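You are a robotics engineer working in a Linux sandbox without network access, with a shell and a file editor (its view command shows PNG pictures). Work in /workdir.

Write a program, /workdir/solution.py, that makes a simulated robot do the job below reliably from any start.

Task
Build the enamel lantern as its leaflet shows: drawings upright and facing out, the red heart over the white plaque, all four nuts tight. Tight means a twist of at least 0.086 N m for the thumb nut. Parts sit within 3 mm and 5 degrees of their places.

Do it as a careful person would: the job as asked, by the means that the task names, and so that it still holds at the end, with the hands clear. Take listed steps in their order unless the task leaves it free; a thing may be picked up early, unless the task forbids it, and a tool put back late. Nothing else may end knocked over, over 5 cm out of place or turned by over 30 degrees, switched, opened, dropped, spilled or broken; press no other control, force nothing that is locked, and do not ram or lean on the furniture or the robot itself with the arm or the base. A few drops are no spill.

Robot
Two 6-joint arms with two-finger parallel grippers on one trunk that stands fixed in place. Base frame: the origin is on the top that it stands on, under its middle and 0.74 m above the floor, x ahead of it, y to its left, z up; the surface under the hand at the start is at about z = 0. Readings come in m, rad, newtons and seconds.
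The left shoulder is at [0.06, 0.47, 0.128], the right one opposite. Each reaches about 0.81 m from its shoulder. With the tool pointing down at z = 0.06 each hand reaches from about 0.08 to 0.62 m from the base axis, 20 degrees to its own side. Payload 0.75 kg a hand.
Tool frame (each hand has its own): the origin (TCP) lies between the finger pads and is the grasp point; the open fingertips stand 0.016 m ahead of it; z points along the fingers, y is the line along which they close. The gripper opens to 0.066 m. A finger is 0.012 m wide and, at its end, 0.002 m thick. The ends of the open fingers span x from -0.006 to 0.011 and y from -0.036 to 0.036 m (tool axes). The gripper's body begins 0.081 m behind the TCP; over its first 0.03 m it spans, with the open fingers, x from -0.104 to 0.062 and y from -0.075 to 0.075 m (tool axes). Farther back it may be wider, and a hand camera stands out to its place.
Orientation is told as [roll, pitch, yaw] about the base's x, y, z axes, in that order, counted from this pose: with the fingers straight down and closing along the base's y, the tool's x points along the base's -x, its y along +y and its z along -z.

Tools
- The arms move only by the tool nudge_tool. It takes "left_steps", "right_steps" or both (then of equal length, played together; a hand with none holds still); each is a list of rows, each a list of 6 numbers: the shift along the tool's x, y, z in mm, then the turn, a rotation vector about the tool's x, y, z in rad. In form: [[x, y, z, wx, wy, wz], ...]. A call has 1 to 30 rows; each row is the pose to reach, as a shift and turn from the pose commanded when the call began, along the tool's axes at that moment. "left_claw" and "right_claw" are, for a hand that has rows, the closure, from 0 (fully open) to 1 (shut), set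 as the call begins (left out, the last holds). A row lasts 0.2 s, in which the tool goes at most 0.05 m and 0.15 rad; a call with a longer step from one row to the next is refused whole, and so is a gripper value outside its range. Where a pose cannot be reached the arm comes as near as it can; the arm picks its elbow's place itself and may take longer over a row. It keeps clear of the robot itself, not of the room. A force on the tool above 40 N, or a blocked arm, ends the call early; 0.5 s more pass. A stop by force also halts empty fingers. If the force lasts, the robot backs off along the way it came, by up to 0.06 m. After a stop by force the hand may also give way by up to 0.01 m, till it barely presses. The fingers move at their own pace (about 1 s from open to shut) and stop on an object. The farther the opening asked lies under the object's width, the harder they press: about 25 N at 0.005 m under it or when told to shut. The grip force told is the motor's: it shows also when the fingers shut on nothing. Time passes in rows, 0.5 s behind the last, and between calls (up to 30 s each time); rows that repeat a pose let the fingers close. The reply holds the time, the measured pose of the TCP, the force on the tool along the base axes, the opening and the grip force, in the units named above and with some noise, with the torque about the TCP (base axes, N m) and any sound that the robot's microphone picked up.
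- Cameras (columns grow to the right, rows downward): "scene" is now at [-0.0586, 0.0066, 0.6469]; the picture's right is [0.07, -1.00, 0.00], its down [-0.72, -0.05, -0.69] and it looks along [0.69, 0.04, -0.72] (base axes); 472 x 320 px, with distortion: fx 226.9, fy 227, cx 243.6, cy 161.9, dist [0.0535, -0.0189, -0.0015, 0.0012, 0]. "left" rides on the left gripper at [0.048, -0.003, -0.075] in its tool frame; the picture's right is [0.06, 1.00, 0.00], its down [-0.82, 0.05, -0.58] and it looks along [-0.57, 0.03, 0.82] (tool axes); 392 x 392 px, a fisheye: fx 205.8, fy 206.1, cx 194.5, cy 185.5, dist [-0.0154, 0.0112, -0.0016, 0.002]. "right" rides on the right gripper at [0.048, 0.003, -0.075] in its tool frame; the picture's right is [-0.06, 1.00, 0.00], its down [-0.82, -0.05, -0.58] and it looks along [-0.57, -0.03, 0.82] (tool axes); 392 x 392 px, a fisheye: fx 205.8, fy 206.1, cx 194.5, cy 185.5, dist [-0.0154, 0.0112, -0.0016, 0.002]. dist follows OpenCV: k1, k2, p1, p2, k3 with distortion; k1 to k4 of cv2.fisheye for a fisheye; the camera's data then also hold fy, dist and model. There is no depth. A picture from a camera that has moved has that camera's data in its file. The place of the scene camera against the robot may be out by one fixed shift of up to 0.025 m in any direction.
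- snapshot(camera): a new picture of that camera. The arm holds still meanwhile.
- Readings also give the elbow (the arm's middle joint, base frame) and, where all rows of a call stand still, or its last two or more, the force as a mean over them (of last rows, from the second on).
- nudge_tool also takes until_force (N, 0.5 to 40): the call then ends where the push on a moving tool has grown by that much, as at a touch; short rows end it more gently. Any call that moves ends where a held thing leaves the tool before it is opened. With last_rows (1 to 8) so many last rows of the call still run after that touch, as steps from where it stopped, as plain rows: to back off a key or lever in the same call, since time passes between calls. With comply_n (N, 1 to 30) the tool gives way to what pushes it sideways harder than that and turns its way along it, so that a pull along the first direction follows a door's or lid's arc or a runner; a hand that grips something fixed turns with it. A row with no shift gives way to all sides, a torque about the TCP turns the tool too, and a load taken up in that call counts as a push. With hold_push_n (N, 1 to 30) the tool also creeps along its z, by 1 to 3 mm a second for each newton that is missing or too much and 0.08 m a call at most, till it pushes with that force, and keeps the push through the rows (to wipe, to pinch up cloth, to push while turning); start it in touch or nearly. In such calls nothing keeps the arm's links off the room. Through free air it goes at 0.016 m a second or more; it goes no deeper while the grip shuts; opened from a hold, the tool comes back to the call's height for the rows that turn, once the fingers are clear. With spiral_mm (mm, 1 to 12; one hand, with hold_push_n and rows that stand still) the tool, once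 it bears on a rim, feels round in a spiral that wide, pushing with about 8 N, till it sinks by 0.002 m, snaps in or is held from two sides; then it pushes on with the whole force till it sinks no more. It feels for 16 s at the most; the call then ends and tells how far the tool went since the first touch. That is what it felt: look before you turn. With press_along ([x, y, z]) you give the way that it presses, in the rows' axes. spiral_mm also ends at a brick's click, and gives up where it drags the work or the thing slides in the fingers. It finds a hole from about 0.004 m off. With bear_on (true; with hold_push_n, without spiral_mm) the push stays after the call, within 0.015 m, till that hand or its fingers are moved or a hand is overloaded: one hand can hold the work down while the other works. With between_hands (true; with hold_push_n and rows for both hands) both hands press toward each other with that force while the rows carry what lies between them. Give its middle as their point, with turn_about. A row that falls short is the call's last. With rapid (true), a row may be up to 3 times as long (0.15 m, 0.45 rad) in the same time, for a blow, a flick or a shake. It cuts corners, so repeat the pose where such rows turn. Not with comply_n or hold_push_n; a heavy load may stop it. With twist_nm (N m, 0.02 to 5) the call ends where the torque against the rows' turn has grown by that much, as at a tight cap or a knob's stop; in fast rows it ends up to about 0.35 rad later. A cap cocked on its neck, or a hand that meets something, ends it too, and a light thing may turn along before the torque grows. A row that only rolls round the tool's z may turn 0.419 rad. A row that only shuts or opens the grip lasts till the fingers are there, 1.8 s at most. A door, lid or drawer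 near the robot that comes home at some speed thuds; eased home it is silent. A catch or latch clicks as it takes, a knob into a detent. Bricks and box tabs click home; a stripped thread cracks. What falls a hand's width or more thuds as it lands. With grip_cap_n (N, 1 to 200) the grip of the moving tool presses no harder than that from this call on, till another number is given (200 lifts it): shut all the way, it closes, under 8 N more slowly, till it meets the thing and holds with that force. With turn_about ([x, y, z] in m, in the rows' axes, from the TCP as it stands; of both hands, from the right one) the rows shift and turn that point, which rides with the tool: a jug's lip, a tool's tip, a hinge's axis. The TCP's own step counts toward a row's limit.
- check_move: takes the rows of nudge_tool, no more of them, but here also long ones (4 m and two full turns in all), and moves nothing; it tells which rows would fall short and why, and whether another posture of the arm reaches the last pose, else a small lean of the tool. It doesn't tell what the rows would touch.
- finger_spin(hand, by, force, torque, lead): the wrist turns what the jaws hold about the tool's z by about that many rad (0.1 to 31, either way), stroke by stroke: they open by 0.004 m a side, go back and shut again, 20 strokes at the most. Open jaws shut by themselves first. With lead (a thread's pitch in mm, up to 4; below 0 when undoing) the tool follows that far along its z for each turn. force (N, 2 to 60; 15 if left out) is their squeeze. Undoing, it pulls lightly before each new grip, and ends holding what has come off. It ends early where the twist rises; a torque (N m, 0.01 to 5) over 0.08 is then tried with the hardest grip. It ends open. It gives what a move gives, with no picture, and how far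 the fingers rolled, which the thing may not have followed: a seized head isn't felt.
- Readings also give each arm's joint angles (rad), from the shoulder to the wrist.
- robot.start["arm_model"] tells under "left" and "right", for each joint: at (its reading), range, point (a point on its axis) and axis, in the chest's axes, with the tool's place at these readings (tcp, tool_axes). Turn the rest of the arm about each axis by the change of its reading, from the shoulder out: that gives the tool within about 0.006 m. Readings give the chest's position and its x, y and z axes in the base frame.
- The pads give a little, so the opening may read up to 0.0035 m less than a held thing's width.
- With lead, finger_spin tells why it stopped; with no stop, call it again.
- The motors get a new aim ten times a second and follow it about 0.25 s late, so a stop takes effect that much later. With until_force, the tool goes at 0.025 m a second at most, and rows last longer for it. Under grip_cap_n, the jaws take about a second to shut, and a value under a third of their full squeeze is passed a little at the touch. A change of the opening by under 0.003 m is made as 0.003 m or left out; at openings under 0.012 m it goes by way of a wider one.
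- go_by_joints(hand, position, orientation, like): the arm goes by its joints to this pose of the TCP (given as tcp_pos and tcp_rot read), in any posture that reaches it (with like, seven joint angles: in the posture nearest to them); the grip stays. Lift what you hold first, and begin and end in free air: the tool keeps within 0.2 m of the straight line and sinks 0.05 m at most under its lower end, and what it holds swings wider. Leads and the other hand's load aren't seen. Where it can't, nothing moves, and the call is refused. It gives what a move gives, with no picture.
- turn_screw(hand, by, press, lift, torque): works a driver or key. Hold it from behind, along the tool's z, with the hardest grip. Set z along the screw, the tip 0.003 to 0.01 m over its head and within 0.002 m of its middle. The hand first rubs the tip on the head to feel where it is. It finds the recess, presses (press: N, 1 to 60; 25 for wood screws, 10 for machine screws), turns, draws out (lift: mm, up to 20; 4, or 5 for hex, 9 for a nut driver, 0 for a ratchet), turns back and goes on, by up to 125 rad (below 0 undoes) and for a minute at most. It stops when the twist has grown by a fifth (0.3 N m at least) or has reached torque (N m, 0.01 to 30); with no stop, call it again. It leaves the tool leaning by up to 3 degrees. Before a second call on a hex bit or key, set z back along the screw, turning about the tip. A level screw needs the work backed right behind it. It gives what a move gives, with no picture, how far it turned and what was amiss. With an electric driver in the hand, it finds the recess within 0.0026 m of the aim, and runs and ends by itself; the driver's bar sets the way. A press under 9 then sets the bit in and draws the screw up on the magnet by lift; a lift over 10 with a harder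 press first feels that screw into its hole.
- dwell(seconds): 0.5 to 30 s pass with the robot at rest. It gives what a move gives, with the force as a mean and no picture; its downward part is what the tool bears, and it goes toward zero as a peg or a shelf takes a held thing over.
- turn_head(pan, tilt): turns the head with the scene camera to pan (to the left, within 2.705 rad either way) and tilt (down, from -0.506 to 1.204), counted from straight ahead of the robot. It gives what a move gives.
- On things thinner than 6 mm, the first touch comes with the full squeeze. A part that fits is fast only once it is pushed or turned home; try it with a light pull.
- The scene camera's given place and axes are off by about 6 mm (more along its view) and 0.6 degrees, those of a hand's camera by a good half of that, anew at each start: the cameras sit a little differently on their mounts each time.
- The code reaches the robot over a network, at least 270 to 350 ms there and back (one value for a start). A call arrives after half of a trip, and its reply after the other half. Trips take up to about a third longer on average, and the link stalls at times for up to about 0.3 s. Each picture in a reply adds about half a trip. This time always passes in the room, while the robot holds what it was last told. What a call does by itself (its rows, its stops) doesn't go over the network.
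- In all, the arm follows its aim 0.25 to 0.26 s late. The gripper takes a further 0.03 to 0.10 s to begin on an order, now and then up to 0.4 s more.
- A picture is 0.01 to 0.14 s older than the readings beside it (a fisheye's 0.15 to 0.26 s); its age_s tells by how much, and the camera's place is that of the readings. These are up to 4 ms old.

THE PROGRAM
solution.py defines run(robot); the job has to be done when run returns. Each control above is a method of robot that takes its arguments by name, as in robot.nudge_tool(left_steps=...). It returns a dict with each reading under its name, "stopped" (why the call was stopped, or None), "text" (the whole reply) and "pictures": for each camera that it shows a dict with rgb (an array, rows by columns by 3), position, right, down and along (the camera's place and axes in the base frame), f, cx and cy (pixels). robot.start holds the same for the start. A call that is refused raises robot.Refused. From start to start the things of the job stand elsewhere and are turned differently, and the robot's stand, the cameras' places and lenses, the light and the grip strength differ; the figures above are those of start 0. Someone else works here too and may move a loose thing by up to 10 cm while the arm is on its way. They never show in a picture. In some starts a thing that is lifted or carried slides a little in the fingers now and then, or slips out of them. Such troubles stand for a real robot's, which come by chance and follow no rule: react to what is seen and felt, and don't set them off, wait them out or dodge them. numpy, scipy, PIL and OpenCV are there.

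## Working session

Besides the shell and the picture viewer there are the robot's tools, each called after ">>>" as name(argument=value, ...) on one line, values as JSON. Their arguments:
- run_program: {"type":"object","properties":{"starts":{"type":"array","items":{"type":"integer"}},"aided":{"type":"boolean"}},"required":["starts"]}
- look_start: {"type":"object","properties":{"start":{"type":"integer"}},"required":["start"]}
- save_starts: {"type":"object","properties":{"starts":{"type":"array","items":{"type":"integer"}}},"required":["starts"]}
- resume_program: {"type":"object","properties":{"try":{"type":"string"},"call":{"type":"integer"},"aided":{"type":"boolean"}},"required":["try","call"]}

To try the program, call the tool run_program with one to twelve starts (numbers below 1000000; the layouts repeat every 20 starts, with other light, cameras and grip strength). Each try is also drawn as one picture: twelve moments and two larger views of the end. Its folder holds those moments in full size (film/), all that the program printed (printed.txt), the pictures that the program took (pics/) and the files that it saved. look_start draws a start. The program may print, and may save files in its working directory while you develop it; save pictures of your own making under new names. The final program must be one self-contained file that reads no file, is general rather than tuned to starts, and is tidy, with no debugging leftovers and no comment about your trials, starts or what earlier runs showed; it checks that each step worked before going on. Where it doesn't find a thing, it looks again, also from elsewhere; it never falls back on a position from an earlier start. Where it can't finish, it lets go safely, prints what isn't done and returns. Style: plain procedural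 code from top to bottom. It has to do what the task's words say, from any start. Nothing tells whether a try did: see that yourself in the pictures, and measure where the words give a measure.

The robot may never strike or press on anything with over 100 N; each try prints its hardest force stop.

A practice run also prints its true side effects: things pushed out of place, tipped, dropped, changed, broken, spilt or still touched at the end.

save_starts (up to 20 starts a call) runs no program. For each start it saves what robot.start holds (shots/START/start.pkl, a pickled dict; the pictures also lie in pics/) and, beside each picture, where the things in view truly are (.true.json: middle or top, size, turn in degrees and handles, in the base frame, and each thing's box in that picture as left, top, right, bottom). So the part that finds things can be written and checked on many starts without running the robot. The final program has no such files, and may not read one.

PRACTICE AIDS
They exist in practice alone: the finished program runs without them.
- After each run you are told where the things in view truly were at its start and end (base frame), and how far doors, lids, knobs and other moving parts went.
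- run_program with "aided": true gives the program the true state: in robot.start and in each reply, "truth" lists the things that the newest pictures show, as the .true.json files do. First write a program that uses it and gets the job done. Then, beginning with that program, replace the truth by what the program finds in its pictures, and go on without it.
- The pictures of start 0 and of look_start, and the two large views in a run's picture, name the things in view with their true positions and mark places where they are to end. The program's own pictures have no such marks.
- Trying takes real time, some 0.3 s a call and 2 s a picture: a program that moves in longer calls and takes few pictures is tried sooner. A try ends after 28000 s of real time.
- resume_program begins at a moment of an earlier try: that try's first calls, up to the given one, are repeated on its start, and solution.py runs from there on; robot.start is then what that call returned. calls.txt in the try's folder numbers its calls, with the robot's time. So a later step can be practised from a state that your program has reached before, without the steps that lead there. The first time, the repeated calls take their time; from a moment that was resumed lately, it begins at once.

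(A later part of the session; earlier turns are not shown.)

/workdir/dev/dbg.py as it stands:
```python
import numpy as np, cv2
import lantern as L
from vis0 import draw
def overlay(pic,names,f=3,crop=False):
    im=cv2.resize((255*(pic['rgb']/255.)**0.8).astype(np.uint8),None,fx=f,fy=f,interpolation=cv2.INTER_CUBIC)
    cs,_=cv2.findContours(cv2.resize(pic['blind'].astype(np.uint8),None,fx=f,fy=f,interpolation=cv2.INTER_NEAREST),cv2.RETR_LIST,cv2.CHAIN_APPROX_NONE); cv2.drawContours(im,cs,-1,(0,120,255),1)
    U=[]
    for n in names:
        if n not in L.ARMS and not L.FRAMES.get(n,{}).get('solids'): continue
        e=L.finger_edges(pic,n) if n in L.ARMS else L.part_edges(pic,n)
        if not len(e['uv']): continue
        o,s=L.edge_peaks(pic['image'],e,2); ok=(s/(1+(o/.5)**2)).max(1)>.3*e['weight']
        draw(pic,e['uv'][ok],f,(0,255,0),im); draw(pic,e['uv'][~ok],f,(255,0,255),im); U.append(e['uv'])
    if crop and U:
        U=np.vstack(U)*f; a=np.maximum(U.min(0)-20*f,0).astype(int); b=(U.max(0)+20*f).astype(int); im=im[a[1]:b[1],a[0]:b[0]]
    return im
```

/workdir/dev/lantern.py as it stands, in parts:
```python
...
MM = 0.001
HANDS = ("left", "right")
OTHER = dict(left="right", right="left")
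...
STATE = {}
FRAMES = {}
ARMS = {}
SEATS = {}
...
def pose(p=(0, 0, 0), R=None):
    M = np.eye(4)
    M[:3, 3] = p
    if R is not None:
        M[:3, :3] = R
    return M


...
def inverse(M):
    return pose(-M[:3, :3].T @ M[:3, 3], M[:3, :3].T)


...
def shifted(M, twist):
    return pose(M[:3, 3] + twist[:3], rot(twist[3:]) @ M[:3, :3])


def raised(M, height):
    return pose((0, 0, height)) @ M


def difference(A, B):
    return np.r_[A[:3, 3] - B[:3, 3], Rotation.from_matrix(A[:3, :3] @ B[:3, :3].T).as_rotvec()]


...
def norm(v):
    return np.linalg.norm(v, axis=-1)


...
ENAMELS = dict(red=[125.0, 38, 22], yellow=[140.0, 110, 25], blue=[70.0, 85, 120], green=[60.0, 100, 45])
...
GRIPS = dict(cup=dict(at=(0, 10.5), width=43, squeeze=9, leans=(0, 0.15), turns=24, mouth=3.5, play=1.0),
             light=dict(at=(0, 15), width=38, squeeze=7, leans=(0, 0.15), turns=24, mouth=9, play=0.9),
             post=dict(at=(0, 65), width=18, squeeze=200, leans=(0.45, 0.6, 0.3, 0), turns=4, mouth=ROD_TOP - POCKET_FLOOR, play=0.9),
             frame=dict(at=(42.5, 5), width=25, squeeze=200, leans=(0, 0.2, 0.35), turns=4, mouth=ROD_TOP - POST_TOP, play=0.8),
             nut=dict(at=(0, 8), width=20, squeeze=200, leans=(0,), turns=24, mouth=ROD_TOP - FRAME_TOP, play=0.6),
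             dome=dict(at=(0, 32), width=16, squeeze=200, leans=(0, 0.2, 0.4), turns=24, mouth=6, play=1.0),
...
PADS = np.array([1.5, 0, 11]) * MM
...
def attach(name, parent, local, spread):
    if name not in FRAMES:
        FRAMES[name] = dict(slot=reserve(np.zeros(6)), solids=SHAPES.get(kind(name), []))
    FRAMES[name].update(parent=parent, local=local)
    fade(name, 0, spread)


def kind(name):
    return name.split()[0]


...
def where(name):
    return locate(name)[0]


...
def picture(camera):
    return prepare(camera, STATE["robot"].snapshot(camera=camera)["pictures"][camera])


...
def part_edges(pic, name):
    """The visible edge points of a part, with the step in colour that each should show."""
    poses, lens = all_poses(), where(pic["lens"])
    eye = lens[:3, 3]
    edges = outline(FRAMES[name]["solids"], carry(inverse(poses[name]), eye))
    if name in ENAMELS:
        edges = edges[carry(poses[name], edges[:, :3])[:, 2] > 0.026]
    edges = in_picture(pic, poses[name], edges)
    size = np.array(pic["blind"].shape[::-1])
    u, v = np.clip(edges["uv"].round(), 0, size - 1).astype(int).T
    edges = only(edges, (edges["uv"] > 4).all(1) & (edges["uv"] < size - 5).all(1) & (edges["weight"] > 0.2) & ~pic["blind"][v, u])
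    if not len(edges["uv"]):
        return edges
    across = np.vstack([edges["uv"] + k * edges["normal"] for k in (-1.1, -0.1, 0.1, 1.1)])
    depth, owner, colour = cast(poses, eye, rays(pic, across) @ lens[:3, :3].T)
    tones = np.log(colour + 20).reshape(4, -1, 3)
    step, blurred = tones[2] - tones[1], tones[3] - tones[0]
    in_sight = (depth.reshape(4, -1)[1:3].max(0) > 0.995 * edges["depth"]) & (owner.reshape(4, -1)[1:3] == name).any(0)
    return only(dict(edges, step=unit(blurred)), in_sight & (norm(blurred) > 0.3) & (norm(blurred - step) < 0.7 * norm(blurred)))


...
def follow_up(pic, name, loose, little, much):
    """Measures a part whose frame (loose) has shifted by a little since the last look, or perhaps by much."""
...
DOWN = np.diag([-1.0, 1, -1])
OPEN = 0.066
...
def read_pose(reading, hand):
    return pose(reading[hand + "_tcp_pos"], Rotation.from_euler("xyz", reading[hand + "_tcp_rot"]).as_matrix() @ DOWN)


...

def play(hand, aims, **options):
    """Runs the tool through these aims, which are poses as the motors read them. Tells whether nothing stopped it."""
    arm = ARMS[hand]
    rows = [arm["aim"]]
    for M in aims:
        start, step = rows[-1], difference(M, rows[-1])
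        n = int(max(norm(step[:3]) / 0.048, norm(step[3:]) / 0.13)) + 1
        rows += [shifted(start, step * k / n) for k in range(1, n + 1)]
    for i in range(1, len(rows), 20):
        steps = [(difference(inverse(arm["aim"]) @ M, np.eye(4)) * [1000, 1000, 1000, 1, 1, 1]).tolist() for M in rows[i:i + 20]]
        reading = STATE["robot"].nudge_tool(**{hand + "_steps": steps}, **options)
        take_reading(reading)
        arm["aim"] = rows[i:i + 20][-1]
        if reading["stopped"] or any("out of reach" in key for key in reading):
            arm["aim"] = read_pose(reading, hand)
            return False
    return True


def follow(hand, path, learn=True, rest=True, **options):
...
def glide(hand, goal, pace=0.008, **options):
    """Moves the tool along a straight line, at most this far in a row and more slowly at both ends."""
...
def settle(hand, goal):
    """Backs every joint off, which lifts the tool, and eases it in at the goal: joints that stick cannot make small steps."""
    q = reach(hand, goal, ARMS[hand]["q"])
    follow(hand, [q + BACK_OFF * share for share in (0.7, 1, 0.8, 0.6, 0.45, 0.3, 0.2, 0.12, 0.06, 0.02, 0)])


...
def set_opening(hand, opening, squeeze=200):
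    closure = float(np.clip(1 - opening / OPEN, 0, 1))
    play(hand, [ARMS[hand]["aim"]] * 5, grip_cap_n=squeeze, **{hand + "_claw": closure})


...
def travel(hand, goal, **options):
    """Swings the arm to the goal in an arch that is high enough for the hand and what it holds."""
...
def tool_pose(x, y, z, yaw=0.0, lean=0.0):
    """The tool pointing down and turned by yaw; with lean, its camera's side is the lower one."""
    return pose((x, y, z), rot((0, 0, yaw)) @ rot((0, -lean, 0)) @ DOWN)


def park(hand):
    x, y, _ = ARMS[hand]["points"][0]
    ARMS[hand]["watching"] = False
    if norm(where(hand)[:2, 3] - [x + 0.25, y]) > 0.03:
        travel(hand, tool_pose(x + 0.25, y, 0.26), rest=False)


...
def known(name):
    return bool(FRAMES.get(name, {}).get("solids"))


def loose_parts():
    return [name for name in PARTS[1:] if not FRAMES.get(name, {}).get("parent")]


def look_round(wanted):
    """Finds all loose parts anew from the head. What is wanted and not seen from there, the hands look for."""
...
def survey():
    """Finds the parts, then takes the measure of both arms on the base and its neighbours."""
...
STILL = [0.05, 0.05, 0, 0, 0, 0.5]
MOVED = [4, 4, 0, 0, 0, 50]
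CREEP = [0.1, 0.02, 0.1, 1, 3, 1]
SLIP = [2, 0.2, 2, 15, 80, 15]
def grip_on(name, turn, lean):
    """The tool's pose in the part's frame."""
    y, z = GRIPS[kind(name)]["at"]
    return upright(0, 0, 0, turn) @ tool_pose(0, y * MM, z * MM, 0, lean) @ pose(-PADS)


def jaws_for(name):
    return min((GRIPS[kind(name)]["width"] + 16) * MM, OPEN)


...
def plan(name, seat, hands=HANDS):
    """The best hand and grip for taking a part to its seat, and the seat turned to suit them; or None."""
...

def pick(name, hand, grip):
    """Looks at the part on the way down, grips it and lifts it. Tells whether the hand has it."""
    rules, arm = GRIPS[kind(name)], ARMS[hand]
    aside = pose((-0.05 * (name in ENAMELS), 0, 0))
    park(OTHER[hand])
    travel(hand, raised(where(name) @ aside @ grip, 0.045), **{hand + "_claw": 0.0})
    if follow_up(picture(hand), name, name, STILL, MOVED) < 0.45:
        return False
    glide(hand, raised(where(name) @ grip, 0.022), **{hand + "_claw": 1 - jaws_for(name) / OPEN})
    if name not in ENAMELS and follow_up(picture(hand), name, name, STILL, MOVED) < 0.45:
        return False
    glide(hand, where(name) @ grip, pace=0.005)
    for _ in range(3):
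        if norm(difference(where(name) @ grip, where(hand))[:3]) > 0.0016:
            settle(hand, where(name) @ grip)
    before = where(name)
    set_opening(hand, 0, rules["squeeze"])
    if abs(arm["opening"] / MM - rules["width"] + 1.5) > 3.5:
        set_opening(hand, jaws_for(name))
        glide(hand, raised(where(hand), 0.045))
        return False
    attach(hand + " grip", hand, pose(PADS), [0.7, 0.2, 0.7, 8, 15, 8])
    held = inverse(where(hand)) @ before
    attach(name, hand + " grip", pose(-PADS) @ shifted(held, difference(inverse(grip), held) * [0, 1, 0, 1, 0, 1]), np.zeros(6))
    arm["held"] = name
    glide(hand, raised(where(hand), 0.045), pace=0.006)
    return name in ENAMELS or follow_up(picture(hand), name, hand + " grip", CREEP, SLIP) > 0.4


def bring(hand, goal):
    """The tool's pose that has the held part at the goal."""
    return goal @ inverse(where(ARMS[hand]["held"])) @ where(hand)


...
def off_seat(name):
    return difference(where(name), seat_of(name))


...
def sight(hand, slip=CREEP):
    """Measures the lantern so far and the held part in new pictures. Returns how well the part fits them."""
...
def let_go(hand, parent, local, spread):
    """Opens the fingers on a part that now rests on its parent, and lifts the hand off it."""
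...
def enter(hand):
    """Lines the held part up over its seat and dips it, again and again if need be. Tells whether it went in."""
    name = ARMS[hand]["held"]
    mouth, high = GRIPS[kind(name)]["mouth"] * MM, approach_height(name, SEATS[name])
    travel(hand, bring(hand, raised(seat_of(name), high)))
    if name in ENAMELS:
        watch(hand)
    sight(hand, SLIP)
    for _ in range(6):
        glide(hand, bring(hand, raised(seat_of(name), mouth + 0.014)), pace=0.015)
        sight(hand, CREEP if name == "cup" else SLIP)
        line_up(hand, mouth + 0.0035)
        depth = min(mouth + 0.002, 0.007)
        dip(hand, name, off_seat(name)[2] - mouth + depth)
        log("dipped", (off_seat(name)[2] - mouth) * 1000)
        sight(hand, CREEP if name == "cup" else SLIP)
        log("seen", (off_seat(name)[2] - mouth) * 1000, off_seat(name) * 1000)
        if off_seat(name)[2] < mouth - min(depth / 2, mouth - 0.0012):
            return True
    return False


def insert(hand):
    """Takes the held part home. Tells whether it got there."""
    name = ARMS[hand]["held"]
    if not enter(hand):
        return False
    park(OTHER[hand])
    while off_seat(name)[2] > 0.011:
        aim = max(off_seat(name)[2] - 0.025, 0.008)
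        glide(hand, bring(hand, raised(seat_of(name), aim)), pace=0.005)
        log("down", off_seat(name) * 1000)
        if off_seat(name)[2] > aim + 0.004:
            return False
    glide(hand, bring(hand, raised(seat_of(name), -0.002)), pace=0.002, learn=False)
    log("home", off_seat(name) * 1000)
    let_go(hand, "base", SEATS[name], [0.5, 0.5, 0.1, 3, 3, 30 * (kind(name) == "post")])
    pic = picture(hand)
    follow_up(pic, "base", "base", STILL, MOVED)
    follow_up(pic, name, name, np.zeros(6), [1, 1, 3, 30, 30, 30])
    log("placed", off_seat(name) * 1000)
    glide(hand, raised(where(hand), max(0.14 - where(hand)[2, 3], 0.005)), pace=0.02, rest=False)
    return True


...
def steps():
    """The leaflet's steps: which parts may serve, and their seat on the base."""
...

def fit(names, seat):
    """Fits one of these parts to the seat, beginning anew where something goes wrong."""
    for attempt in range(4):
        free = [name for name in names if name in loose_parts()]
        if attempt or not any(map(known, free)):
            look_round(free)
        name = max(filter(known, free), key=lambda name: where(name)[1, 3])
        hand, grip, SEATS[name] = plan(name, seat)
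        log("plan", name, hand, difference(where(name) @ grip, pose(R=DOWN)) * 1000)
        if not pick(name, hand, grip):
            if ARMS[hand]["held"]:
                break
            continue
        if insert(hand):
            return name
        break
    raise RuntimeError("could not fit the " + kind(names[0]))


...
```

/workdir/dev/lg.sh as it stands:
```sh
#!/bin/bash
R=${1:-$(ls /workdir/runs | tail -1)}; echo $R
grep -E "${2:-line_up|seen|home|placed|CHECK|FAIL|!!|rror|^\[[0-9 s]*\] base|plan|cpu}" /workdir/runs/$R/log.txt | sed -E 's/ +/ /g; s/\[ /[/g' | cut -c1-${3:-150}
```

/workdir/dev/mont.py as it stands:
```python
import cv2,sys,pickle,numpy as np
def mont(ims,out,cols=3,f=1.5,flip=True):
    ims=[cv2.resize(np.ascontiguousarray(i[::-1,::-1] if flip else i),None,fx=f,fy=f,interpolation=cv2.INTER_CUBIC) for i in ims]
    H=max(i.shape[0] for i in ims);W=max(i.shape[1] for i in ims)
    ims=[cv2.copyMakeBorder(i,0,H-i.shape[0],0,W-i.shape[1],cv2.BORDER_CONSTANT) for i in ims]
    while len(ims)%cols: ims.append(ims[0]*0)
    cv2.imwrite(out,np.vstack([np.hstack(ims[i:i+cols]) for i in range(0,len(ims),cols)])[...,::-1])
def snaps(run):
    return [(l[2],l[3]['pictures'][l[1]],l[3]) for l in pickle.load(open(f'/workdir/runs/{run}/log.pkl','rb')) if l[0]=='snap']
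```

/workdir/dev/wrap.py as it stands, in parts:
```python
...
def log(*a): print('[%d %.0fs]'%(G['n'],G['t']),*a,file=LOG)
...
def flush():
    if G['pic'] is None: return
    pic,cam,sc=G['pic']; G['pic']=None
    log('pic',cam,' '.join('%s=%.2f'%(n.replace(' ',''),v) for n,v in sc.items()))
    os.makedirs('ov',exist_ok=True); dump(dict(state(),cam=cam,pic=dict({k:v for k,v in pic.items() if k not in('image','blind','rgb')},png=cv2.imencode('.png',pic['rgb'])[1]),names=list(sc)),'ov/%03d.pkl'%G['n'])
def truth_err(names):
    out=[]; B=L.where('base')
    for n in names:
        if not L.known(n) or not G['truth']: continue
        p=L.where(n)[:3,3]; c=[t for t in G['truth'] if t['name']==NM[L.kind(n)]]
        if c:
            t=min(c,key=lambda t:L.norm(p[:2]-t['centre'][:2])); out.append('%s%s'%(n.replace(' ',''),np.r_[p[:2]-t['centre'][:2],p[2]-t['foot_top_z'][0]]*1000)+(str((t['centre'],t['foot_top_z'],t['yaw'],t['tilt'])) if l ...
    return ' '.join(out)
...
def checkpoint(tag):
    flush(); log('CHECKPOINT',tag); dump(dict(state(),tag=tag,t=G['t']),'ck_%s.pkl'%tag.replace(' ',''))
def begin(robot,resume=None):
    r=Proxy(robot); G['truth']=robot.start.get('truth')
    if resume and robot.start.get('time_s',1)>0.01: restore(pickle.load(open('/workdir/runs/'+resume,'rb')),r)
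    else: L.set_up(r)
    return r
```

View /workdir/tmp/a.png

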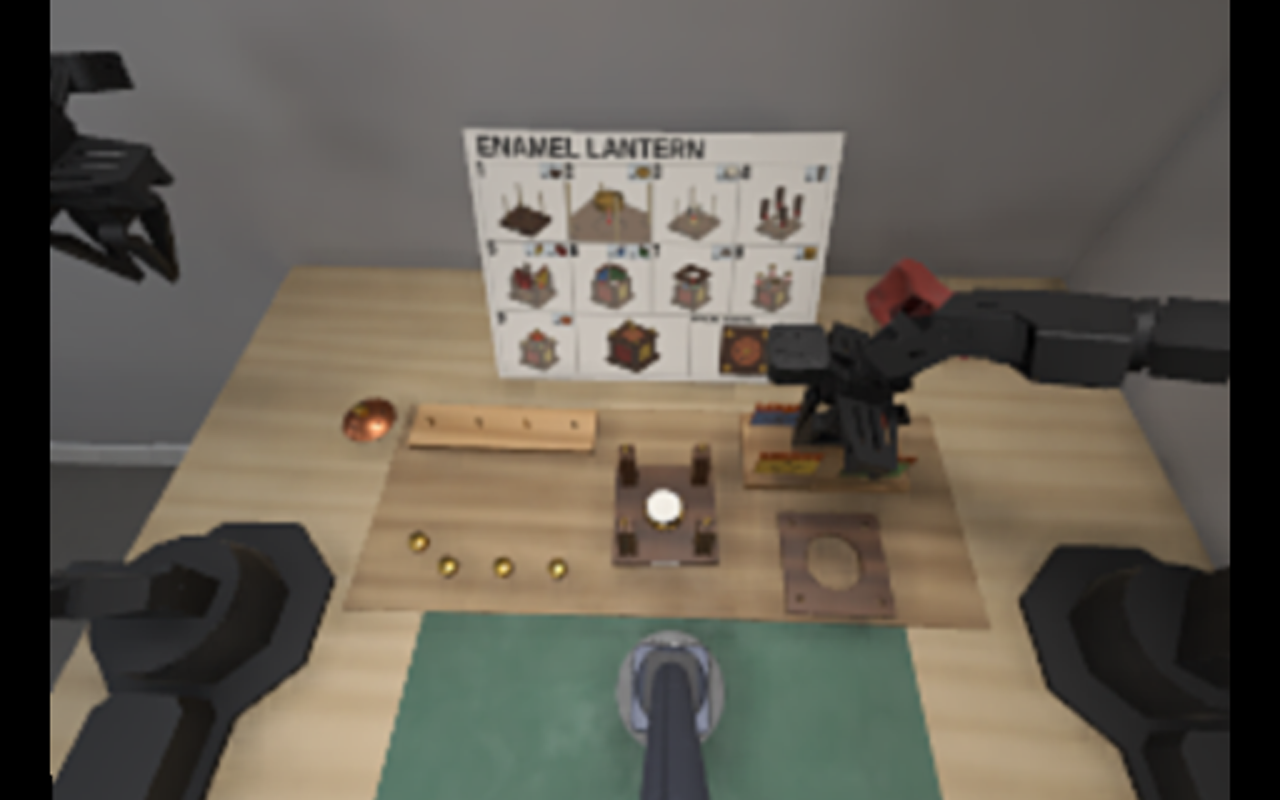

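```bash
cd /workdir; cat > solution.py <<'E'
import sys; sys.path.insert(0,'/workdir/dev')
from wrap import *
from lantern import *
RESUME='017_start9/ck_yellow6.pkl'
def run(robot):
    r=begin(robot,RESUME); t0=time.process_time()
    def st(tag): R=STATE['reading']; log(tag,'op',R['right_opening'],'gf',R['right_grasp_force'],'F',R['right_wrist_force'],'z',where('right')[2,3])
    try:
        name='yellow'; seat=steps()[6][1]; hand,grip,SEATS[name]=plan(name,seat)
        travel('left',tool_pose(0.16,-0.03,0.14,-0.9,0.6))
        park('left')
        aside = pose((-0.05, 0, 0))
        travel(hand, raised(where(name) @ aside @ grip, 0.045), right_claw=0.0)
        follow_up(L.picture(hand), name, name, STILL, MOVED)
        for k,(lean,dz,dy) in enumerate([(0.4,0,0),(0.4,0,0),(0.4,-0.008,0),(0.4,0,0.006)]):
            g=pose((0,dy,dz))@grip_on(name,np.pi/2,lean)
            glide(hand, raised(where(name) @ g, 0.03), right_claw=0.72)
            glide(hand, where(name) @ g, pace=0.005); settle(hand,where(name)@g); st('before')
            set_opening(hand,0); st('shut'); L.picture('right')
            for i in range(4):
                ok=glide(hand,raised(where(hand),0.004),pace=0.004); st('up'); 
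                if not ok: break
            L.picture('scene'); L.picture('right')
            glide(hand, where(name) @ g, pace=0.005); set_opening(hand,0.018)
    except Exception: log(traceback.format_exc())
    flush()
E
sed -i "s/        travel('left',tool_pose(0.16,-0.03,0.14,-0.9,0.6))//; s/        park('left')//" solution.py
```

```text
(no output)
```

>>> resume_program(try="017_start9", call=224, aided=true)

```text
start 9: the program ran to its end; ended at 639 s after 55 calls; force stops 0; side effects: none; picture: runs/018_start9/film.png
truly, at the start (base frame, m): lantern base middle [0.18, 0.01, 0.057], turned -90.0 degrees; candle cup middle [0.218, 0.141, 0.011], turned -151.0 degrees; tea light middle [0.205, 0.215, 0.015], turned 90.0 degrees; grooved post middle [0.29, 0.125, 0.058], turned -90.0 degrees; grooved post middle [0.29, 0.185, 0.058], turned -90.0 degrees; grooved post middle [0.29, 0.245, 0.058], turned -90.0 degrees; grooved post middle [0.29, 0.305, 0.058], turned -90.0 degrees; red heart panel middle [0.299, -0.23, 0.045], turned -90.0 degrees; yellow star panel middle [0.233, -0.13, 0.045], turned -90.0 degrees; green leaf panel middle [0.233, -0.23, 0.045], turned -90.0 degrees; blue flower panel middle [0.299, -0.13, 0.045], turned -90.0 degrees; top frame middle [0.13, -0.175, 0.019], turned -90.0 degrees; copper dome middle [0.304, 0.395, 0.018], turned 147.0 degrees; thumb nut middle [0.115, 0.125, 0.014], turned 90.0 degrees; thumb nut middle [0.115, 0.185, 0.014], turned 90.0 degrees; thumb nut middle [0.115, 0.245, 0.014], turned 90.0 degrees
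truly, at the end (base frame, m): lantern base middle [0.18, 0.009, 0.057], turned -88.0 degrees; candle cup middle [0.18, 0.01, 0.027], turned 135.0 degrees; tea light middle [0.18, 0.01, 0.032], turned -76.0 degrees; grooved post middle [0.137, 0.049, 0.057], turned -87.0 degrees; grooved post middle [0.219, 0.052, 0.057], turned -88.0 degrees; grooved post middle [0.14, -0.033, 0.057], turned -88.0 degrees; grooved post middle [0.222, -0.03, 0.057], turned -177.0 degrees; red heart panel middle [0.295, -0.223, 0.045], turned -90.0 degrees; yellow star panel middle [0.233, -0.122, 0.045], turned -90.0 degrees; green leaf panel middle [0.229, -0.223, 0.045], turned -90.0 degrees; blue flower panel middle [0.295, -0.123, 0.045], turned -90.0 degrees; top frame middle [0.13, -0.175, 0.019], turned -90.0 degrees; copper dome middle [0.304, 0.395, 0.018], turned 147.0 degrees; thumb nut middle [0.115, 0.125, 0.014], turned 90.0 degrees; thumb nut middle [0.115, 0.185, 0.014], turned 90.0 degrees; thumb nut middle [0.115, 0.245, 0.014], turned 90.0 degrees
```

```bash
cd /workdir; bash dev/lg.sh "" "op 0.0[0-9]+ gf|!!|rror|pic"
```

```text
018_start9
[227 531s] pic right yellow=0.74
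[230 542s] before op 0.0185 gf 0.0 F [0.9, -0.5, -1.1] z 0.08217131366247107
[231 544s] shut op 0.0005 gf 23.3 F [2.7, 1.8, -0.3] z 0.08267316209607967
[232 544s] pic right 
[233 547s] up op 0.0005 gf 22.8 F [0.0, -1.1, -2.5] z 0.08718225661930497
[234 549s] up op 0.0005 gf 23.0 F [1.8, 1.3, -1.2] z 0.09139547738435547
[235 551s] up op 0.0005 gf 22.6 F [-1.2, -1.0, -1.1] z 0.09570513260842001
[236 553s] up op 0.0005 gf 22.6 F [1.5, 3.7, 0.4] z 0.09860682521638045
[237 553s] pic scene 
[238 553s] pic right 
[243 568s] before op 0.0175 gf 0.0 F [1.0, 0.0, -2.2] z 0.08081015532141365
[244 571s] shut op 0.0005 gf 22.9 F [2.2, 2.4, 0.4] z 0.08110804270038693
[245 571s] pic right 
[246 573s] up op 0.0005 gf 23.2 F [1.5, 0.8, -1.0] z 0.08401741471279249
[247 575s] up op 0.0005 gf 22.9 F [1.0, 0.0, -1.3] z 0.08922468395758716
[248 577s] up op 0.0005 gf 22.7 F [-1.1, -1.9, -1.3] z 0.09414152594387591
[249 579s] up op 0.0005 gf 22.3 F [-0.6, 1.1, 0.0] z 0.09794683927835131
[250 579s] pic scene 
[251 579s] pic right 
[256 594s] before op 0.0175 gf 0.2 F [-0.3, 0.5, -1.2] z 0.07211390719425226
[257 597s] shut op 0.0005 gf 23.2 F [1.9, 2.3, -0.2] z 0.07261036989232883
[258 597s] pic right 
[259 599s] up op 0.0005 gf 22.5 F [0.6, 1.0, -0.5] z 0.07782171736899858
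[260 601s] up op 0.0005 gf 22.7 F [0.8, 1.6, 0.6] z 0.08243299174586059
[261 603s] up op 0.0005 gf 22.9 F [2.0, 2.6, 1.1] z 0.08845012883562114
[262 605s] up op 0.0005 gf 22.8 F [-0.5, -0.8, -0.8] z 0.091755337967413
[263 605s] pic scene 
[264 605s] pic right 
[269 622s] before op 0.0175 gf 0.3 F [0.5, -0.5, -0.7] z 0.08118707502713136
[270 624s] shut op 0.0005 gf 23.0 F [2.5, 1.5, 0.3] z 0.08127865708225923
[271 624s] pic right 
[272 627s] up op 0.0005 gf 22.9 F [0.0, 0.7, -1.5] z 0.08558475954947772
[273 629s] up op 0.0005 gf 23.1 F [1.7, 1.1, -1.0] z 0.08859170926978756
[274 631s] up op 0.0005 gf 23.4 F [-0.7, -0.8, -2.5] z 0.0921972081152466
[275 633s] up op 0.0005 gf 23.6 F [-0.2, 0.4, -1.6] z 0.09620629148906197
[276 633s] pic scene 
[277 633s] pic right 
```

```bash
cd /workdir; python - <<'E'
def sub(f,a,b,c=1):
    s=open('dev/src/'+f).read(); assert a in s,(f,a); open('dev/src/'+f,'w').write(s.replace(a,b,c))
sub('e_arms.py','''            arm["aim"] = read_pose(reading, hand)
            return False
''','''            arm["aim"] = read_pose(reading, hand)
            if arm["held"] and "left the tool" in str(reading["stopped"]):
                lose(hand)
            return False
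''')
sub('e_arms.py','''def play(hand''','''def lose(hand):
    name, ARMS[hand]["held"] = ARMS[hand]["held"], None
    FRAMES[name].update(parent=None, solids=[])
    raise RuntimeError("the %s is no longer in the %s hand" % (kind(name), hand))


def play(hand''')
sub('d_seeing.py','> 0.026]','> 0.031]')
s=open('dev/src/g_handling.py').read()
a=s.index('def pick('); b=s.index('def bring(')
s=s[:a]+'''def look_at(hand, name):
    if follow_up(picture(hand), name, name, STILL, MOVED) < 0.45:
        raise RuntimeError("the %s is not where it was" % kind(name))


def pick(name, hand, grip):
    """Looks at the part on the way down, grips it and lifts it. A panel is looked at from aside, as it is all edge from above."""
    rules, arm = GRIPS[kind(name)], ARMS[hand]
    park(OTHER[hand])
    travel(hand, raised(where(name) @ pose((-0.05 * (name in ENAMELS), 0, 0)) @ grip, 0.045), **{hand + "_claw": 0.0})
    look_at(hand, name)
    glide(hand, raised(where(name) @ grip, 0.022), **{hand + "_claw": 1 - jaws_for(name) / OPEN})
    if name not in ENAMELS:
        look_at(hand, name)
    glide(hand, where(name) @ grip, pace=0.005)
    for _ in range(3):
        if norm(difference(where(name) @ grip, where(hand))[:3]) > 0.0016:
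            settle(hand, where(name) @ grip)
    before = where(name)
    set_opening(hand, 0, rules["squeeze"])
    if abs(arm["opening"] / MM - rules["width"] + 1.5) > 3.5:
        raise RuntimeError("the grip on the %s is not right" % kind(name))
    attach(hand + " grip", hand, pose(PADS), [0.7, 0.2, 0.7, 8, 15, 8])
    held = inverse(where(hand)) @ before
    attach(name, hand + " grip", pose(-PADS) @ shifted(held, difference(inverse(grip), held) * [0, 1, 0, 1, 0, 1]), np.zeros(6))
    arm.update(held=name, taken=where(hand))
    glide(hand, raised(where(hand), 0.045), pace=0.006)
    if name not in ENAMELS:
        follow_up(picture(hand), name, hand + " grip", CREEP, SLIP)


'''+s[b:]
s=s.replace('''    sight(hand, SLIP)
    for _ in range(6):''','''    if sight(hand, SLIP) < 0.3:
        lose(hand)
    for _ in range(6):''')
open('dev/src/g_handling.py','w').write(s)
s=open('dev/src/z_run.py').read()
a=s.index('def fit('); b=s.index('def run(')
s=s[:a]+'''def clear_hands():
    """Puts back what a hand still holds, opens the fingers and lifts both hands out of the way."""
    for hand in sorted(HANDS, key=lambda hand: not ARMS[hand].get("watching")):
        arm = ARMS[hand]
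        if arm["held"]:
            glide(hand, raised(where(hand), max(0.19 - where(hand)[2, 3], 0.01)))
            travel(hand, raised(arm["taken"], 0.045))
            glide(hand, arm["taken"], pace=0.004, learn=False)
            let_go(hand, None, where(arm["held"]), MOVED)
        set_opening(hand, min(arm["opening"] + 0.01, OPEN))
        glide(hand, raised(where(hand), np.clip(0.14 - where(hand)[2, 3], 0.005, 0.05)), pace=0.015)
        park(hand)


def fit(names, seat):
    """Fits one of these parts to the seat, beginning anew where something goes wrong. Returns its name."""
    for attempt in range(5):
        try:
            free = [name for name in names if name in loose_parts()]
            if attempt or not any(map(known, free)):
                look_round(free)
            name = max(filter(known, free), key=lambda name: where(name)[1, 3])
            hand, grip, SEATS[name] = plan(name, seat)
            log("plan", name, hand, difference(where(name) @ grip, pose(R=DOWN)) * 1000)
            pick(name, hand, grip)
            insert(hand)
            return name
        except RuntimeError as trouble:
            print(trouble)
            log("FAIL", trouble)
            clear_hands()
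    raise RuntimeError("could not fit the " + kind(names[0]))


'''+s[b:]
open('dev/src/z_run.py','w').write(s)
sub('g_handling.py','''    if not enter(hand):
        return False
''','''    if not enter(hand):
        raise KeyError("the %s would not enter its seat" % kind(name))
''')
sub('g_handling.py','''        if off_seat(name)[2] > aim + 0.004:
            return False
''','''        if off_seat(name)[2] > aim + 0.004:
            raise KeyError("the %s stuck on its way down" % kind(name))
''')
sub('g_handling.py','''pace=0.02, rest=False)
    return True
''','''pace=0.02, rest=False)
''')
E
bash dev/build.sh
cat > solution.py <<'E'
import sys; sys.path.insert(0,'/workdir/dev')
from wrap import *
from lantern import *
RESUME='017_start9/ck_yellow6.pkl'
N=1
def run(robot):
    r=begin(robot,RESUME); t0=time.process_time()
    try:
        if not known('base'): L.survey(); log(truth_err(L.PARTS))
        done=sum(f['parent']=='base' for f in FRAMES.values())
        for i,(names,seat) in list(enumerate(steps()))[done:done+N]:
            checkpoint('%s%d'%(kind(names[0]),i)); n=L.fit(names,seat); log(truth_err(['base',n]))
        checkpoint('end'); log('cpu',time.process_time()-t0)
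    except Exception: log(traceback.format_exc())
    flush()
E
```

```text
(no output)
```

>>> resume_program(try="017_start9", call=224, aided=true)

```text
start 9: the program ran to its end; ended at 636 s after 51 calls; force stops 0; side effects: none; picture: runs/019_start9/film.png
truly, at the start (base frame, m): lantern base middle [0.18, 0.01, 0.057], turned -90.0 degrees; candle cup middle [0.218, 0.141, 0.011], turned -151.0 degrees; tea light middle [0.205, 0.215, 0.015], turned 90.0 degrees; grooved post middle [0.29, 0.125, 0.058], turned -90.0 degrees; grooved post middle [0.29, 0.185, 0.058], turned -90.0 degrees; grooved post middle [0.29, 0.245, 0.058], turned -90.0 degrees; grooved post middle [0.29, 0.305, 0.058], turned -90.0 degrees; red heart panel middle [0.299, -0.23, 0.045], turned -90.0 degrees; yellow star panel middle [0.233, -0.13, 0.045], turned -90.0 degrees; green leaf panel middle [0.233, -0.23, 0.045], turned -90.0 degrees; blue flower panel middle [0.299, -0.13, 0.045], turned -90.0 degrees; top frame middle [0.13, -0.175, 0.019], turned -90.0 degrees; copper dome middle [0.304, 0.395, 0.018], turned 147.0 degrees; thumb nut middle [0.115, 0.125, 0.014], turned 90.0 degrees; thumb nut middle [0.115, 0.185, 0.014], turned 90.0 degrees; thumb nut middle [0.115, 0.245, 0.014], turned 90.0 degrees
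truly, at the end (base frame, m): lantern base middle [0.18, 0.009, 0.057], turned -88.0 degrees; candle cup middle [0.18, 0.01, 0.027], turned 135.0 degrees; tea light middle [0.18, 0.01, 0.032], turned -76.0 degrees; grooved post middle [0.137, 0.048, 0.057], turned -87.0 degrees; grooved post middle [0.219, 0.052, 0.057], turned -88.0 degrees; grooved post middle [0.141, -0.034, 0.057], turned -88.0 degrees; grooved post middle [0.223, -0.03, 0.057], turned -177.0 degrees; red heart panel middle [0.298, -0.23, 0.045], turned -90.0 degrees; yellow star panel middle [0.182, -0.033, 0.059], turned 2.0 degrees; green leaf panel middle [0.232, -0.23, 0.045], turned -90.0 degrees; blue flower panel middle [0.297, -0.13, 0.045], turned -90.0 degrees; top frame middle [0.13, -0.175, 0.019], turned -90.0 degrees; copper dome middle [0.304, 0.395, 0.018], turned 147.0 degrees; thumb nut middle [0.115, 0.125, 0.014], turned 90.0 degrees; thumb nut middle [0.115, 0.185, 0.014], turned 90.0 degrees; thumb nut middle [0.115, 0.245, 0.014], turned 90.0 degrees
```

```bash
cd /workdir; bash dev/lg.sh "" "line_up|seen|home|placed|CHECK|FAIL|!!|rror|^\[[0-9 s]*\] base|plan|cpu|pic left|down"
```

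```text
019_start9
[224 0s] CHECKPOINT yellow6
[224 0s] plan yellow right [230.2 -136.9 81.7 300. -328.3 1556.6]
[238 563s] pic left base=0.75 post1=0.49 post2=0.46 post3=0.55 post4=0.64 yellow=0.75
[241 567s] line_up yellow [-0.1 -1.1 -10.6 -6.1 4. -1. ] sd [0.3 0.5 0.2 7.1 4.2 8.1]
[241 567s] pic left base=0.77 post1=0.48 post2=0.45 post3=0.41 post4=0.57 yellow=0.67
[244 572s] line_up yellow [-0.3 0.6 -0. -1. 3.3 3.2] sd [0.3 0.5 0.2 6.7 3.9 7.8]
[244 572s] pic left base=0.75 post1=0.50 post2=0.42 post3=0.35 post4=0.60 yellow=0.69
[247 578s] line_up yellow [-0.6 -1.4 1.5 -0.6 1.5 3.9] sd [0.3 0.4 0.2 6.3 4. 7.1]
[247 578s] pic left base=0.77 post1=0.51 post2=0.43 post3=0.34 post4=0.61 yellow=0.69
[250 583s] line_up yellow [-0.1 -0.4 -0. -3.2 -2.2 -0. ] sd [0.2 0.4 0.2 6. 3.7 6.8]
[250 583s] pic left base=0.74 post1=0.48 post2=0.44 post3=0.36 post4=0.65 yellow=0.71
[253 588s] line_up yellow [0.6 0.1 -1.2 -0.1 -0. -4.7] sd [0.3 0.4 0.2 5.8 3.7 6.8]
[253 588s] pic left base=0.75 post1=0.47 post2=0.47 post3=0.36 post4=0.65 yellow=0.69
[256 594s] line_up yellow [0.6 0.2 -0.7 -2.1 -2.2 -0. ] sd [0.2 0.4 0.2 5.6 3.7 6.6]
[256 594s] pic left base=0.74 post1=0.47 post2=0.46 post3=0.41 post4=0.65 yellow=0.67
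[259 599s] line_up yellow [0.5 1.4 1.9 8.7 -3.8 0.8] sd [0.2 0.4 0.2 5.4 3.6 6.4]
[259 599s] pic left base=0.74 post1=0.48 post2=0.47 post3=0.44 post4=0.65 yellow=0.71
[262 604s] pic left base=0.74 post1=0.45 post2=0.47 post3=0.41 post4=0.66 yellow=0.64
[265 609s] seen -7.7189097932797575 [-0.1 0.2 61.3 -23.5 14.8 -5.4]
[265 609s] pic left base=0.74 post1=0.46 post2=0.50 post3=0.41 post4=0.65 yellow=0.70
[268 620s] down [-0.5 0.8 37.7 2.6 0.3 2.6]
[269 624s] down [0.3 1. 13.4 1.7 -0.6 -0. ]
[270 626s] down [-0.1 -0.3 7.3 -0.2 1.3 0.8]
[271 628s] home [-0.7 -0.7 -0.1 2.6 1.4 -0.4]
[274 634s] placed [0. 0.2 0. 0. 0. -3.6]
[275 636s] base[1.2 -3.4 -0.5]([0.18, 0.009, 0.057], [0.006, 0.109], -88.0, 0) yellow[0.6 -2.4 1.5]([0.182, -0.033, 0.059], [0.024, 0.093], 2.0, 0)
[275 636s] CHECKPOINT end
[275 636s] cpu 8.34045688
```

```bash
cd /workdir; sed -i "s#^RESUME=.*#RESUME='019_start9/ck_end.pkl'#; s/^N=.*/N=4/" solution.py
```

```text
(no output)
```

>>> resume_program(try="019_start9", call=275, aided=true)

```text
start 9: the program ran to its end; ended at 796 s after 68 calls; force stops 0; side effects: lantern red is still touched; picture: runs/020_start9/film.png
truly, at the start (base frame, m): lantern base middle [0.18, 0.01, 0.057], turned -90.0 degrees; candle cup middle [0.218, 0.141, 0.011], turned -151.0 degrees; tea light middle [0.205, 0.215, 0.015], turned 90.0 degrees; grooved post middle [0.29, 0.125, 0.058], turned -90.0 degrees; grooved post middle [0.29, 0.185, 0.058], turned -90.0 degrees; grooved post middle [0.29, 0.245, 0.058], turned -90.0 degrees; grooved post middle [0.29, 0.305, 0.058], turned -90.0 degrees; red heart panel middle [0.299, -0.23, 0.045], turned -90.0 degrees; yellow star panel middle [0.233, -0.13, 0.045], turned -90.0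 degrees; green leaf panel middle [0.233, -0.23, 0.045], turned -90.0 degrees; blue flower panel middle [0.299, -0.13, 0.045], turned -90.0 degrees; top frame middle [0.13, -0.175, 0.019], turned -90.0 degrees; copper dome middle [0.304, 0.395, 0.018], turned 147.0 degrees; thumb nut middle [0.115, 0.125, 0.014], turned 90.0 degrees; thumb nut middle [0.115, 0.185, 0.014], turned 90.0 degrees; thumb nut middle [0.115, 0.245, 0.014], turned 90.0 degrees
truly, at the end (base frame, m): lantern base middle [0.171, 0.024, 0.057], turned -99.0 degrees; candle cup middle [0.171, 0.025, 0.026], turned 124.0 degrees; tea light middle [0.171, 0.026, 0.032], turned -88.0 degrees; grooved post middle [0.137, 0.072, 0.057], turned -96.0 degrees; grooved post middle [0.218, 0.058, 0.057], turned -99.0 degrees; grooved post middle [0.124, -0.01, 0.057], turned -102.0 degrees; grooved post middle [0.205, -0.023, 0.057], turned 172.0 degrees; red heart panel middle [0.138, 0.03, 0.107], turned -92.0 degrees; yellow star panel middle [0.165, -0.017, 0.059], turned -9.0 degrees; green leaf panel middle [0.236, -0.23, 0.045], turned -89.0 degrees; top frame middle [0.13, -0.174, 0.019], turned -90.0 degrees; copper dome middle [0.304, 0.395, 0.018], turned 147.0 degrees; thumb nut middle [0.115, 0.126, 0.014], turned 90.0 degrees; thumb nut middle [0.115, 0.186, 0.014], turned 90.0 degrees; thumb nut middle [0.115, 0.246, 0.014], turned 90.0 degrees; thumb nut middle [0.141, 0.286, 0.014], turned -164.0 degrees
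the red is not where it was
the red is not where it was
the red is not where it was
```

```bash
cd /workdir; bash dev/lg.sh "" "line_up|seen|home|placed|CHECK|FAIL|!!|rror|^\[[0-9 s]*\] base|plan|cpu|down" | sed 's/ sd .*//'
```

```text
020_start9
[275 0s] CHECKPOINT red7
[275 0s] plan red right [307.7 -246.2 81.7 307.5 -318.9 1535.3]
[278 643s] FAIL the red is not where it was
[285 657s] plan red right [307.2 -247.1 81.7 313. -315.8 1562. ]
[288 666s] FAIL the red is not where it was
[295 680s] plan red right [307.1 -246.6 81.7 314. -314.1 1553.8]
[298 689s] FAIL the red is not where it was
[305 704s] plan red right [307.1 -247.1 81.7 315.1 -313.5 1559.2]
[320 746s] line_up red [-0.3 -0. -10.6 -0.2 3.5 -3.7]
[323 751s] line_up red [-1.2 -2.1 -8. -20. 5.7 -0.9]
[326 756s] line_up red [-0.5 -0.4 -3.9 -8.9 3.2 -1.6]
[329 762s] line_up red [0.6 2.8 -0.6 3.1 -2.2 -5.5]
[332 767s] line_up red [2.5 2.8 7.2 21. -4.8 -10.3]
[335 772s] line_up red [-0.3 0. -0.7 0.1 -2.4 0.6]
[338 777s] seen -5.167729446847499 [4.4 -5.5 63.8 -15.9 5.5 60.9]
[341 790s] down [4.2 -1.5 39. -2.5 -2.8 -5.9]
[342 793s] down [2.4 0.1 14.7 -0.4 -2.9 -3.9]
[343 796s] down [2.6 1.7 14.4 14.5 -5.5 -3.9]
 raise KeyError("the %s stuck on its way down" % kind(name))
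KeyError: 'the red stuck on its way down'
```

```bash
cd /workdir; grep -E "^\[(27[6-8]|28[4-8]|30[4-9]|3[1-4][0-9]) " runs/020_start9/log.txt | sed -E 's/ +/ /g; s/dq \[[^]]*\]//' | cut -c1-130 | head -60; python dev/ov.py 020_start9 278,308,317,338 2 "60,60,360,360"
```

```text
[277 643s] travel r 15 at [ 257.9 -245.8 132.5] miss [ 0.1 -0.5 6. ]  F [-0.5 -1.2 0.4] op 65.8
[278 643s] FAIL the red is not where it was
[278 643s] pic right red=0.39
[284 657s] travel r 14 at [ 310.1 -465.7 262.5] miss [-0.1 4.3 2.5]  F [ 0.3 1.1 -2.3] op 65.8
[285 657s] plan red right [ 307.2 -247.1 81.7 313. -315.8 1562. ]
[285 657s] pic scene base=0.68 frame=0.74 dome=0.75 red=0.60 blue=0.90 green=0.57 nut1=0.88 nut2=0.89 nut3=0.90 nut4=0.91
[287 666s] travel r 14 at [ 257.2 -246.3 124.5] miss [ 0. 1.5 -2. ]  F [ 0.7 1.2 -1.4] op 65.8
[288 666s] FAIL the red is not where it was
[288 666s] pic right red=0.43
[304 704s] travel r 14 at [ 307.2 -467. 261.5] miss [-2.9 3. 1.5]  F [ 1.1 0.2 -3.2] op 65.8
[305 704s] plan red right [ 307.1 -247.1 81.7 315.1 -313.5 1559.2]
[305 704s] pic scene base=0.69 frame=0.75 dome=0.73 red=0.59 blue=0.90 green=0.59 nut1=0.88 nut2=0.91 nut3=0.88 nut4=0.90
[307 713s] travel r 14 at [ 257.8 -247.2 124.6] miss [ 0.7 0.4 -2. ]  F [ 2.1 1.1 -0.4] op 65.8
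[308 713s] pic right red=0.47
[309 717s] glide r 10 at [ 303. -249.6 106.4] miss [-1.2 -1. 2.7]  F [-0.6 0.1 -1. ] op 17.5
[310 720s] glide r 8 at [ 305. -248.2 82.8] miss [0.8 0.5 1.1]  F [-0.3 0.6 -0.6] op 17.5
[312 726s] glide r 12 at [ 302.4 -249.1 126.3] miss [-0.6 -0.7 -1. ]  F [-0.5 0. -0.6] op 0.5
[313 731s] travel r 15 at [139.4 0.8 186.3] miss [-0.5 -1. -7.5]  F [-0.7 -2. -1. ] op 0.5
[315 742s] travel l 36 at [ 42.4 107.9 117.6] miss [ 3. 4.9 -8.4]  F [ 0.4 0.5 -0.9] op 65.5
[316 742s] pic right base=0.73 post1=0.56 post2=0.39 post3=0.54 post4=0.60
[317 742s] pic left base=0.68 post1=0.53 post2=0.50 post3=0.45 post4=0.58 red=0.43
[318 746s] glide r 1 at [140.1 2.3 181. ] miss [0. 0.3 0.2]  F [0.2 1.1 0.2] op 0.5
[319 746s] pic right base=0.75 post1=0.60 post2=0.39 post3=0.52 post4=0.58
[320 746s] line_up red [ -0.3 -0. -10.6 -0.2 3.5 -3.7] sd [ 0.6 1.2 0.8 15.7 8.3 8.4]
[320 746s] pic left base=0.66 post1=0.55 post2=0.50 post3=0.48 post4=0.55 red=0.26
[321 751s] settle r 11 at [141. 2.9 178.3] miss [0.9 0.8 8. ]  F [-0.2 -0.9 4.5] op 0.5
[322 751s] pic right base=0.78 post1=0.56 post2=0.42 post3=0.53 post4=0.60
[323 751s] line_up red [ -1.2 -2.1 -8. -20. 5.7 -0.9] sd [ 0.6 1.2 0.8 15.9 8.3 8.5]
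[323 751s] pic left base=0.68 post1=0.57 post2=0.52 post3=0.56 post4=0.52 red=0.08
[324 756s] settle r 11 at [140.6 2.1 174.2] miss [0.5 0. 3.9]  F [-0.1 -0.3 2.9] op 0.5
[325 756s] pic right base=0.72 post1=0.61 post2=0.35 post3=0.52 post4=0.63
[326 756s] line_up red [-0.5 -0.4 -3.9 -8.9 3.2 -1.6] sd [ 0.6 1.3 0.8 16.2 8.4 8.7]
[326 756s] pic left base=0.67 post1=0.58 post2=0.53 post4=0.56 red=0.10
[327 762s] settle r 11 at [139.4 0.8 171. ] miss [-0.8 -1.5 0.7]  F [-1.1 -7.3 5.6] op 0.5
[328 762s] pic right base=0.59 post1=0.40 post2=0.29 post3=0.27 post4=0.51
[329 762s] line_up red [ 0.6 2.8 -0.6 3.1 -2.2 -5.5] sd [ 0.6 1.3 0.8 16.5 8.4 8.9]
[329 762s] pic left base=0.61 post1=0.58 post2=0.51 post3=0.33 post4=0.55 red=0.17
[330 767s] settle r 11 at [137.3 2. 163.1] miss [-2.6 -1.5 -7.3]  F [-2.3 -4.6 -2.6] op 0.5
[331 767s] pic right base=0.67 post1=0.68 post2=0.25 post3=0.46 post4=0.63
[332 767s] line_up red [ 2.5 2.8 7.2 21. -4.8 -10.3] sd [ 0.6 1.3 0.8 16.8 8.5 8.8]
[332 767s] pic left base=0.65 post1=0.61 post2=0.50 post3=0.10 post4=0.53 red=0.21
[333 772s] settle r 11 at [139.9 3.4 171. ] miss [0.5 0.1 0.7]  F [-0.9 -4.5 3.3] op 0.5
[334 772s] pic right base=0.68 post1=0.39 post2=0.23 post3=0.51 post4=0.63
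[335 772s] line_up red [-0.3 0. -0.7 0.1 -2.4 0.6] sd [ 0.6 1.3 0.8 17. 8.5 8.7]
[335 772s] pic left base=0.68 post1=0.59 post2=0.51 post4=0.55 red=0.14
[336 777s] dip r 6 at [140.9 5. 161.6] miss [0.9 0.7 1.8]  F [0. 1.5 1.1] op 0.5
[336 777s] dipped -5.232709175819139
[337 777s] pic right base=0.63 post1=0.62 post2=0.26 post3=0.54 post4=0.61
[338 777s] seen -5.167729446847499 [ 4.4 -5.5 63.8 -15.9 5.5 60.9]
[338 777s] pic left base=0.69 post1=0.58 post2=0.55 post3=0.53 post4=0.54 red=0.16
[340 787s] travel l 35 at [311. 468.5 267.3] miss [ 1.1 -1.3 6.7]  F [-3.1 -0.4 -3.1] op 65.5
[341 790s] glide r 8 at [139.4 9. 136.9] miss [ 4. -1.3 1.5]  F [ 0.6 -6.7 4.1] op 0.5
[341 790s] down [ 4.2 -1.5 39. -2.5 -2.8 -5.9]
[342 793s] glide r 8 at [137.6 10.5 112.5] miss [2.2 0.2 0.7]  F [ 0.2 -1.9 7.4] op 0.5
[342 793s] down [ 2.4 0.1 14.7 -0.4 -2.9 -3.9]
[343 796s] glide r 3 at [137.6 11. 112.2] miss [2.2 0.7 6.4]  F [ 0.3 -4.4 12.8] op 0.5
[343 796s] down [ 2.6 1.7 14.4 14.5 -5.5 -3.9]
[343 796s] Traceback (most recent call last):
```

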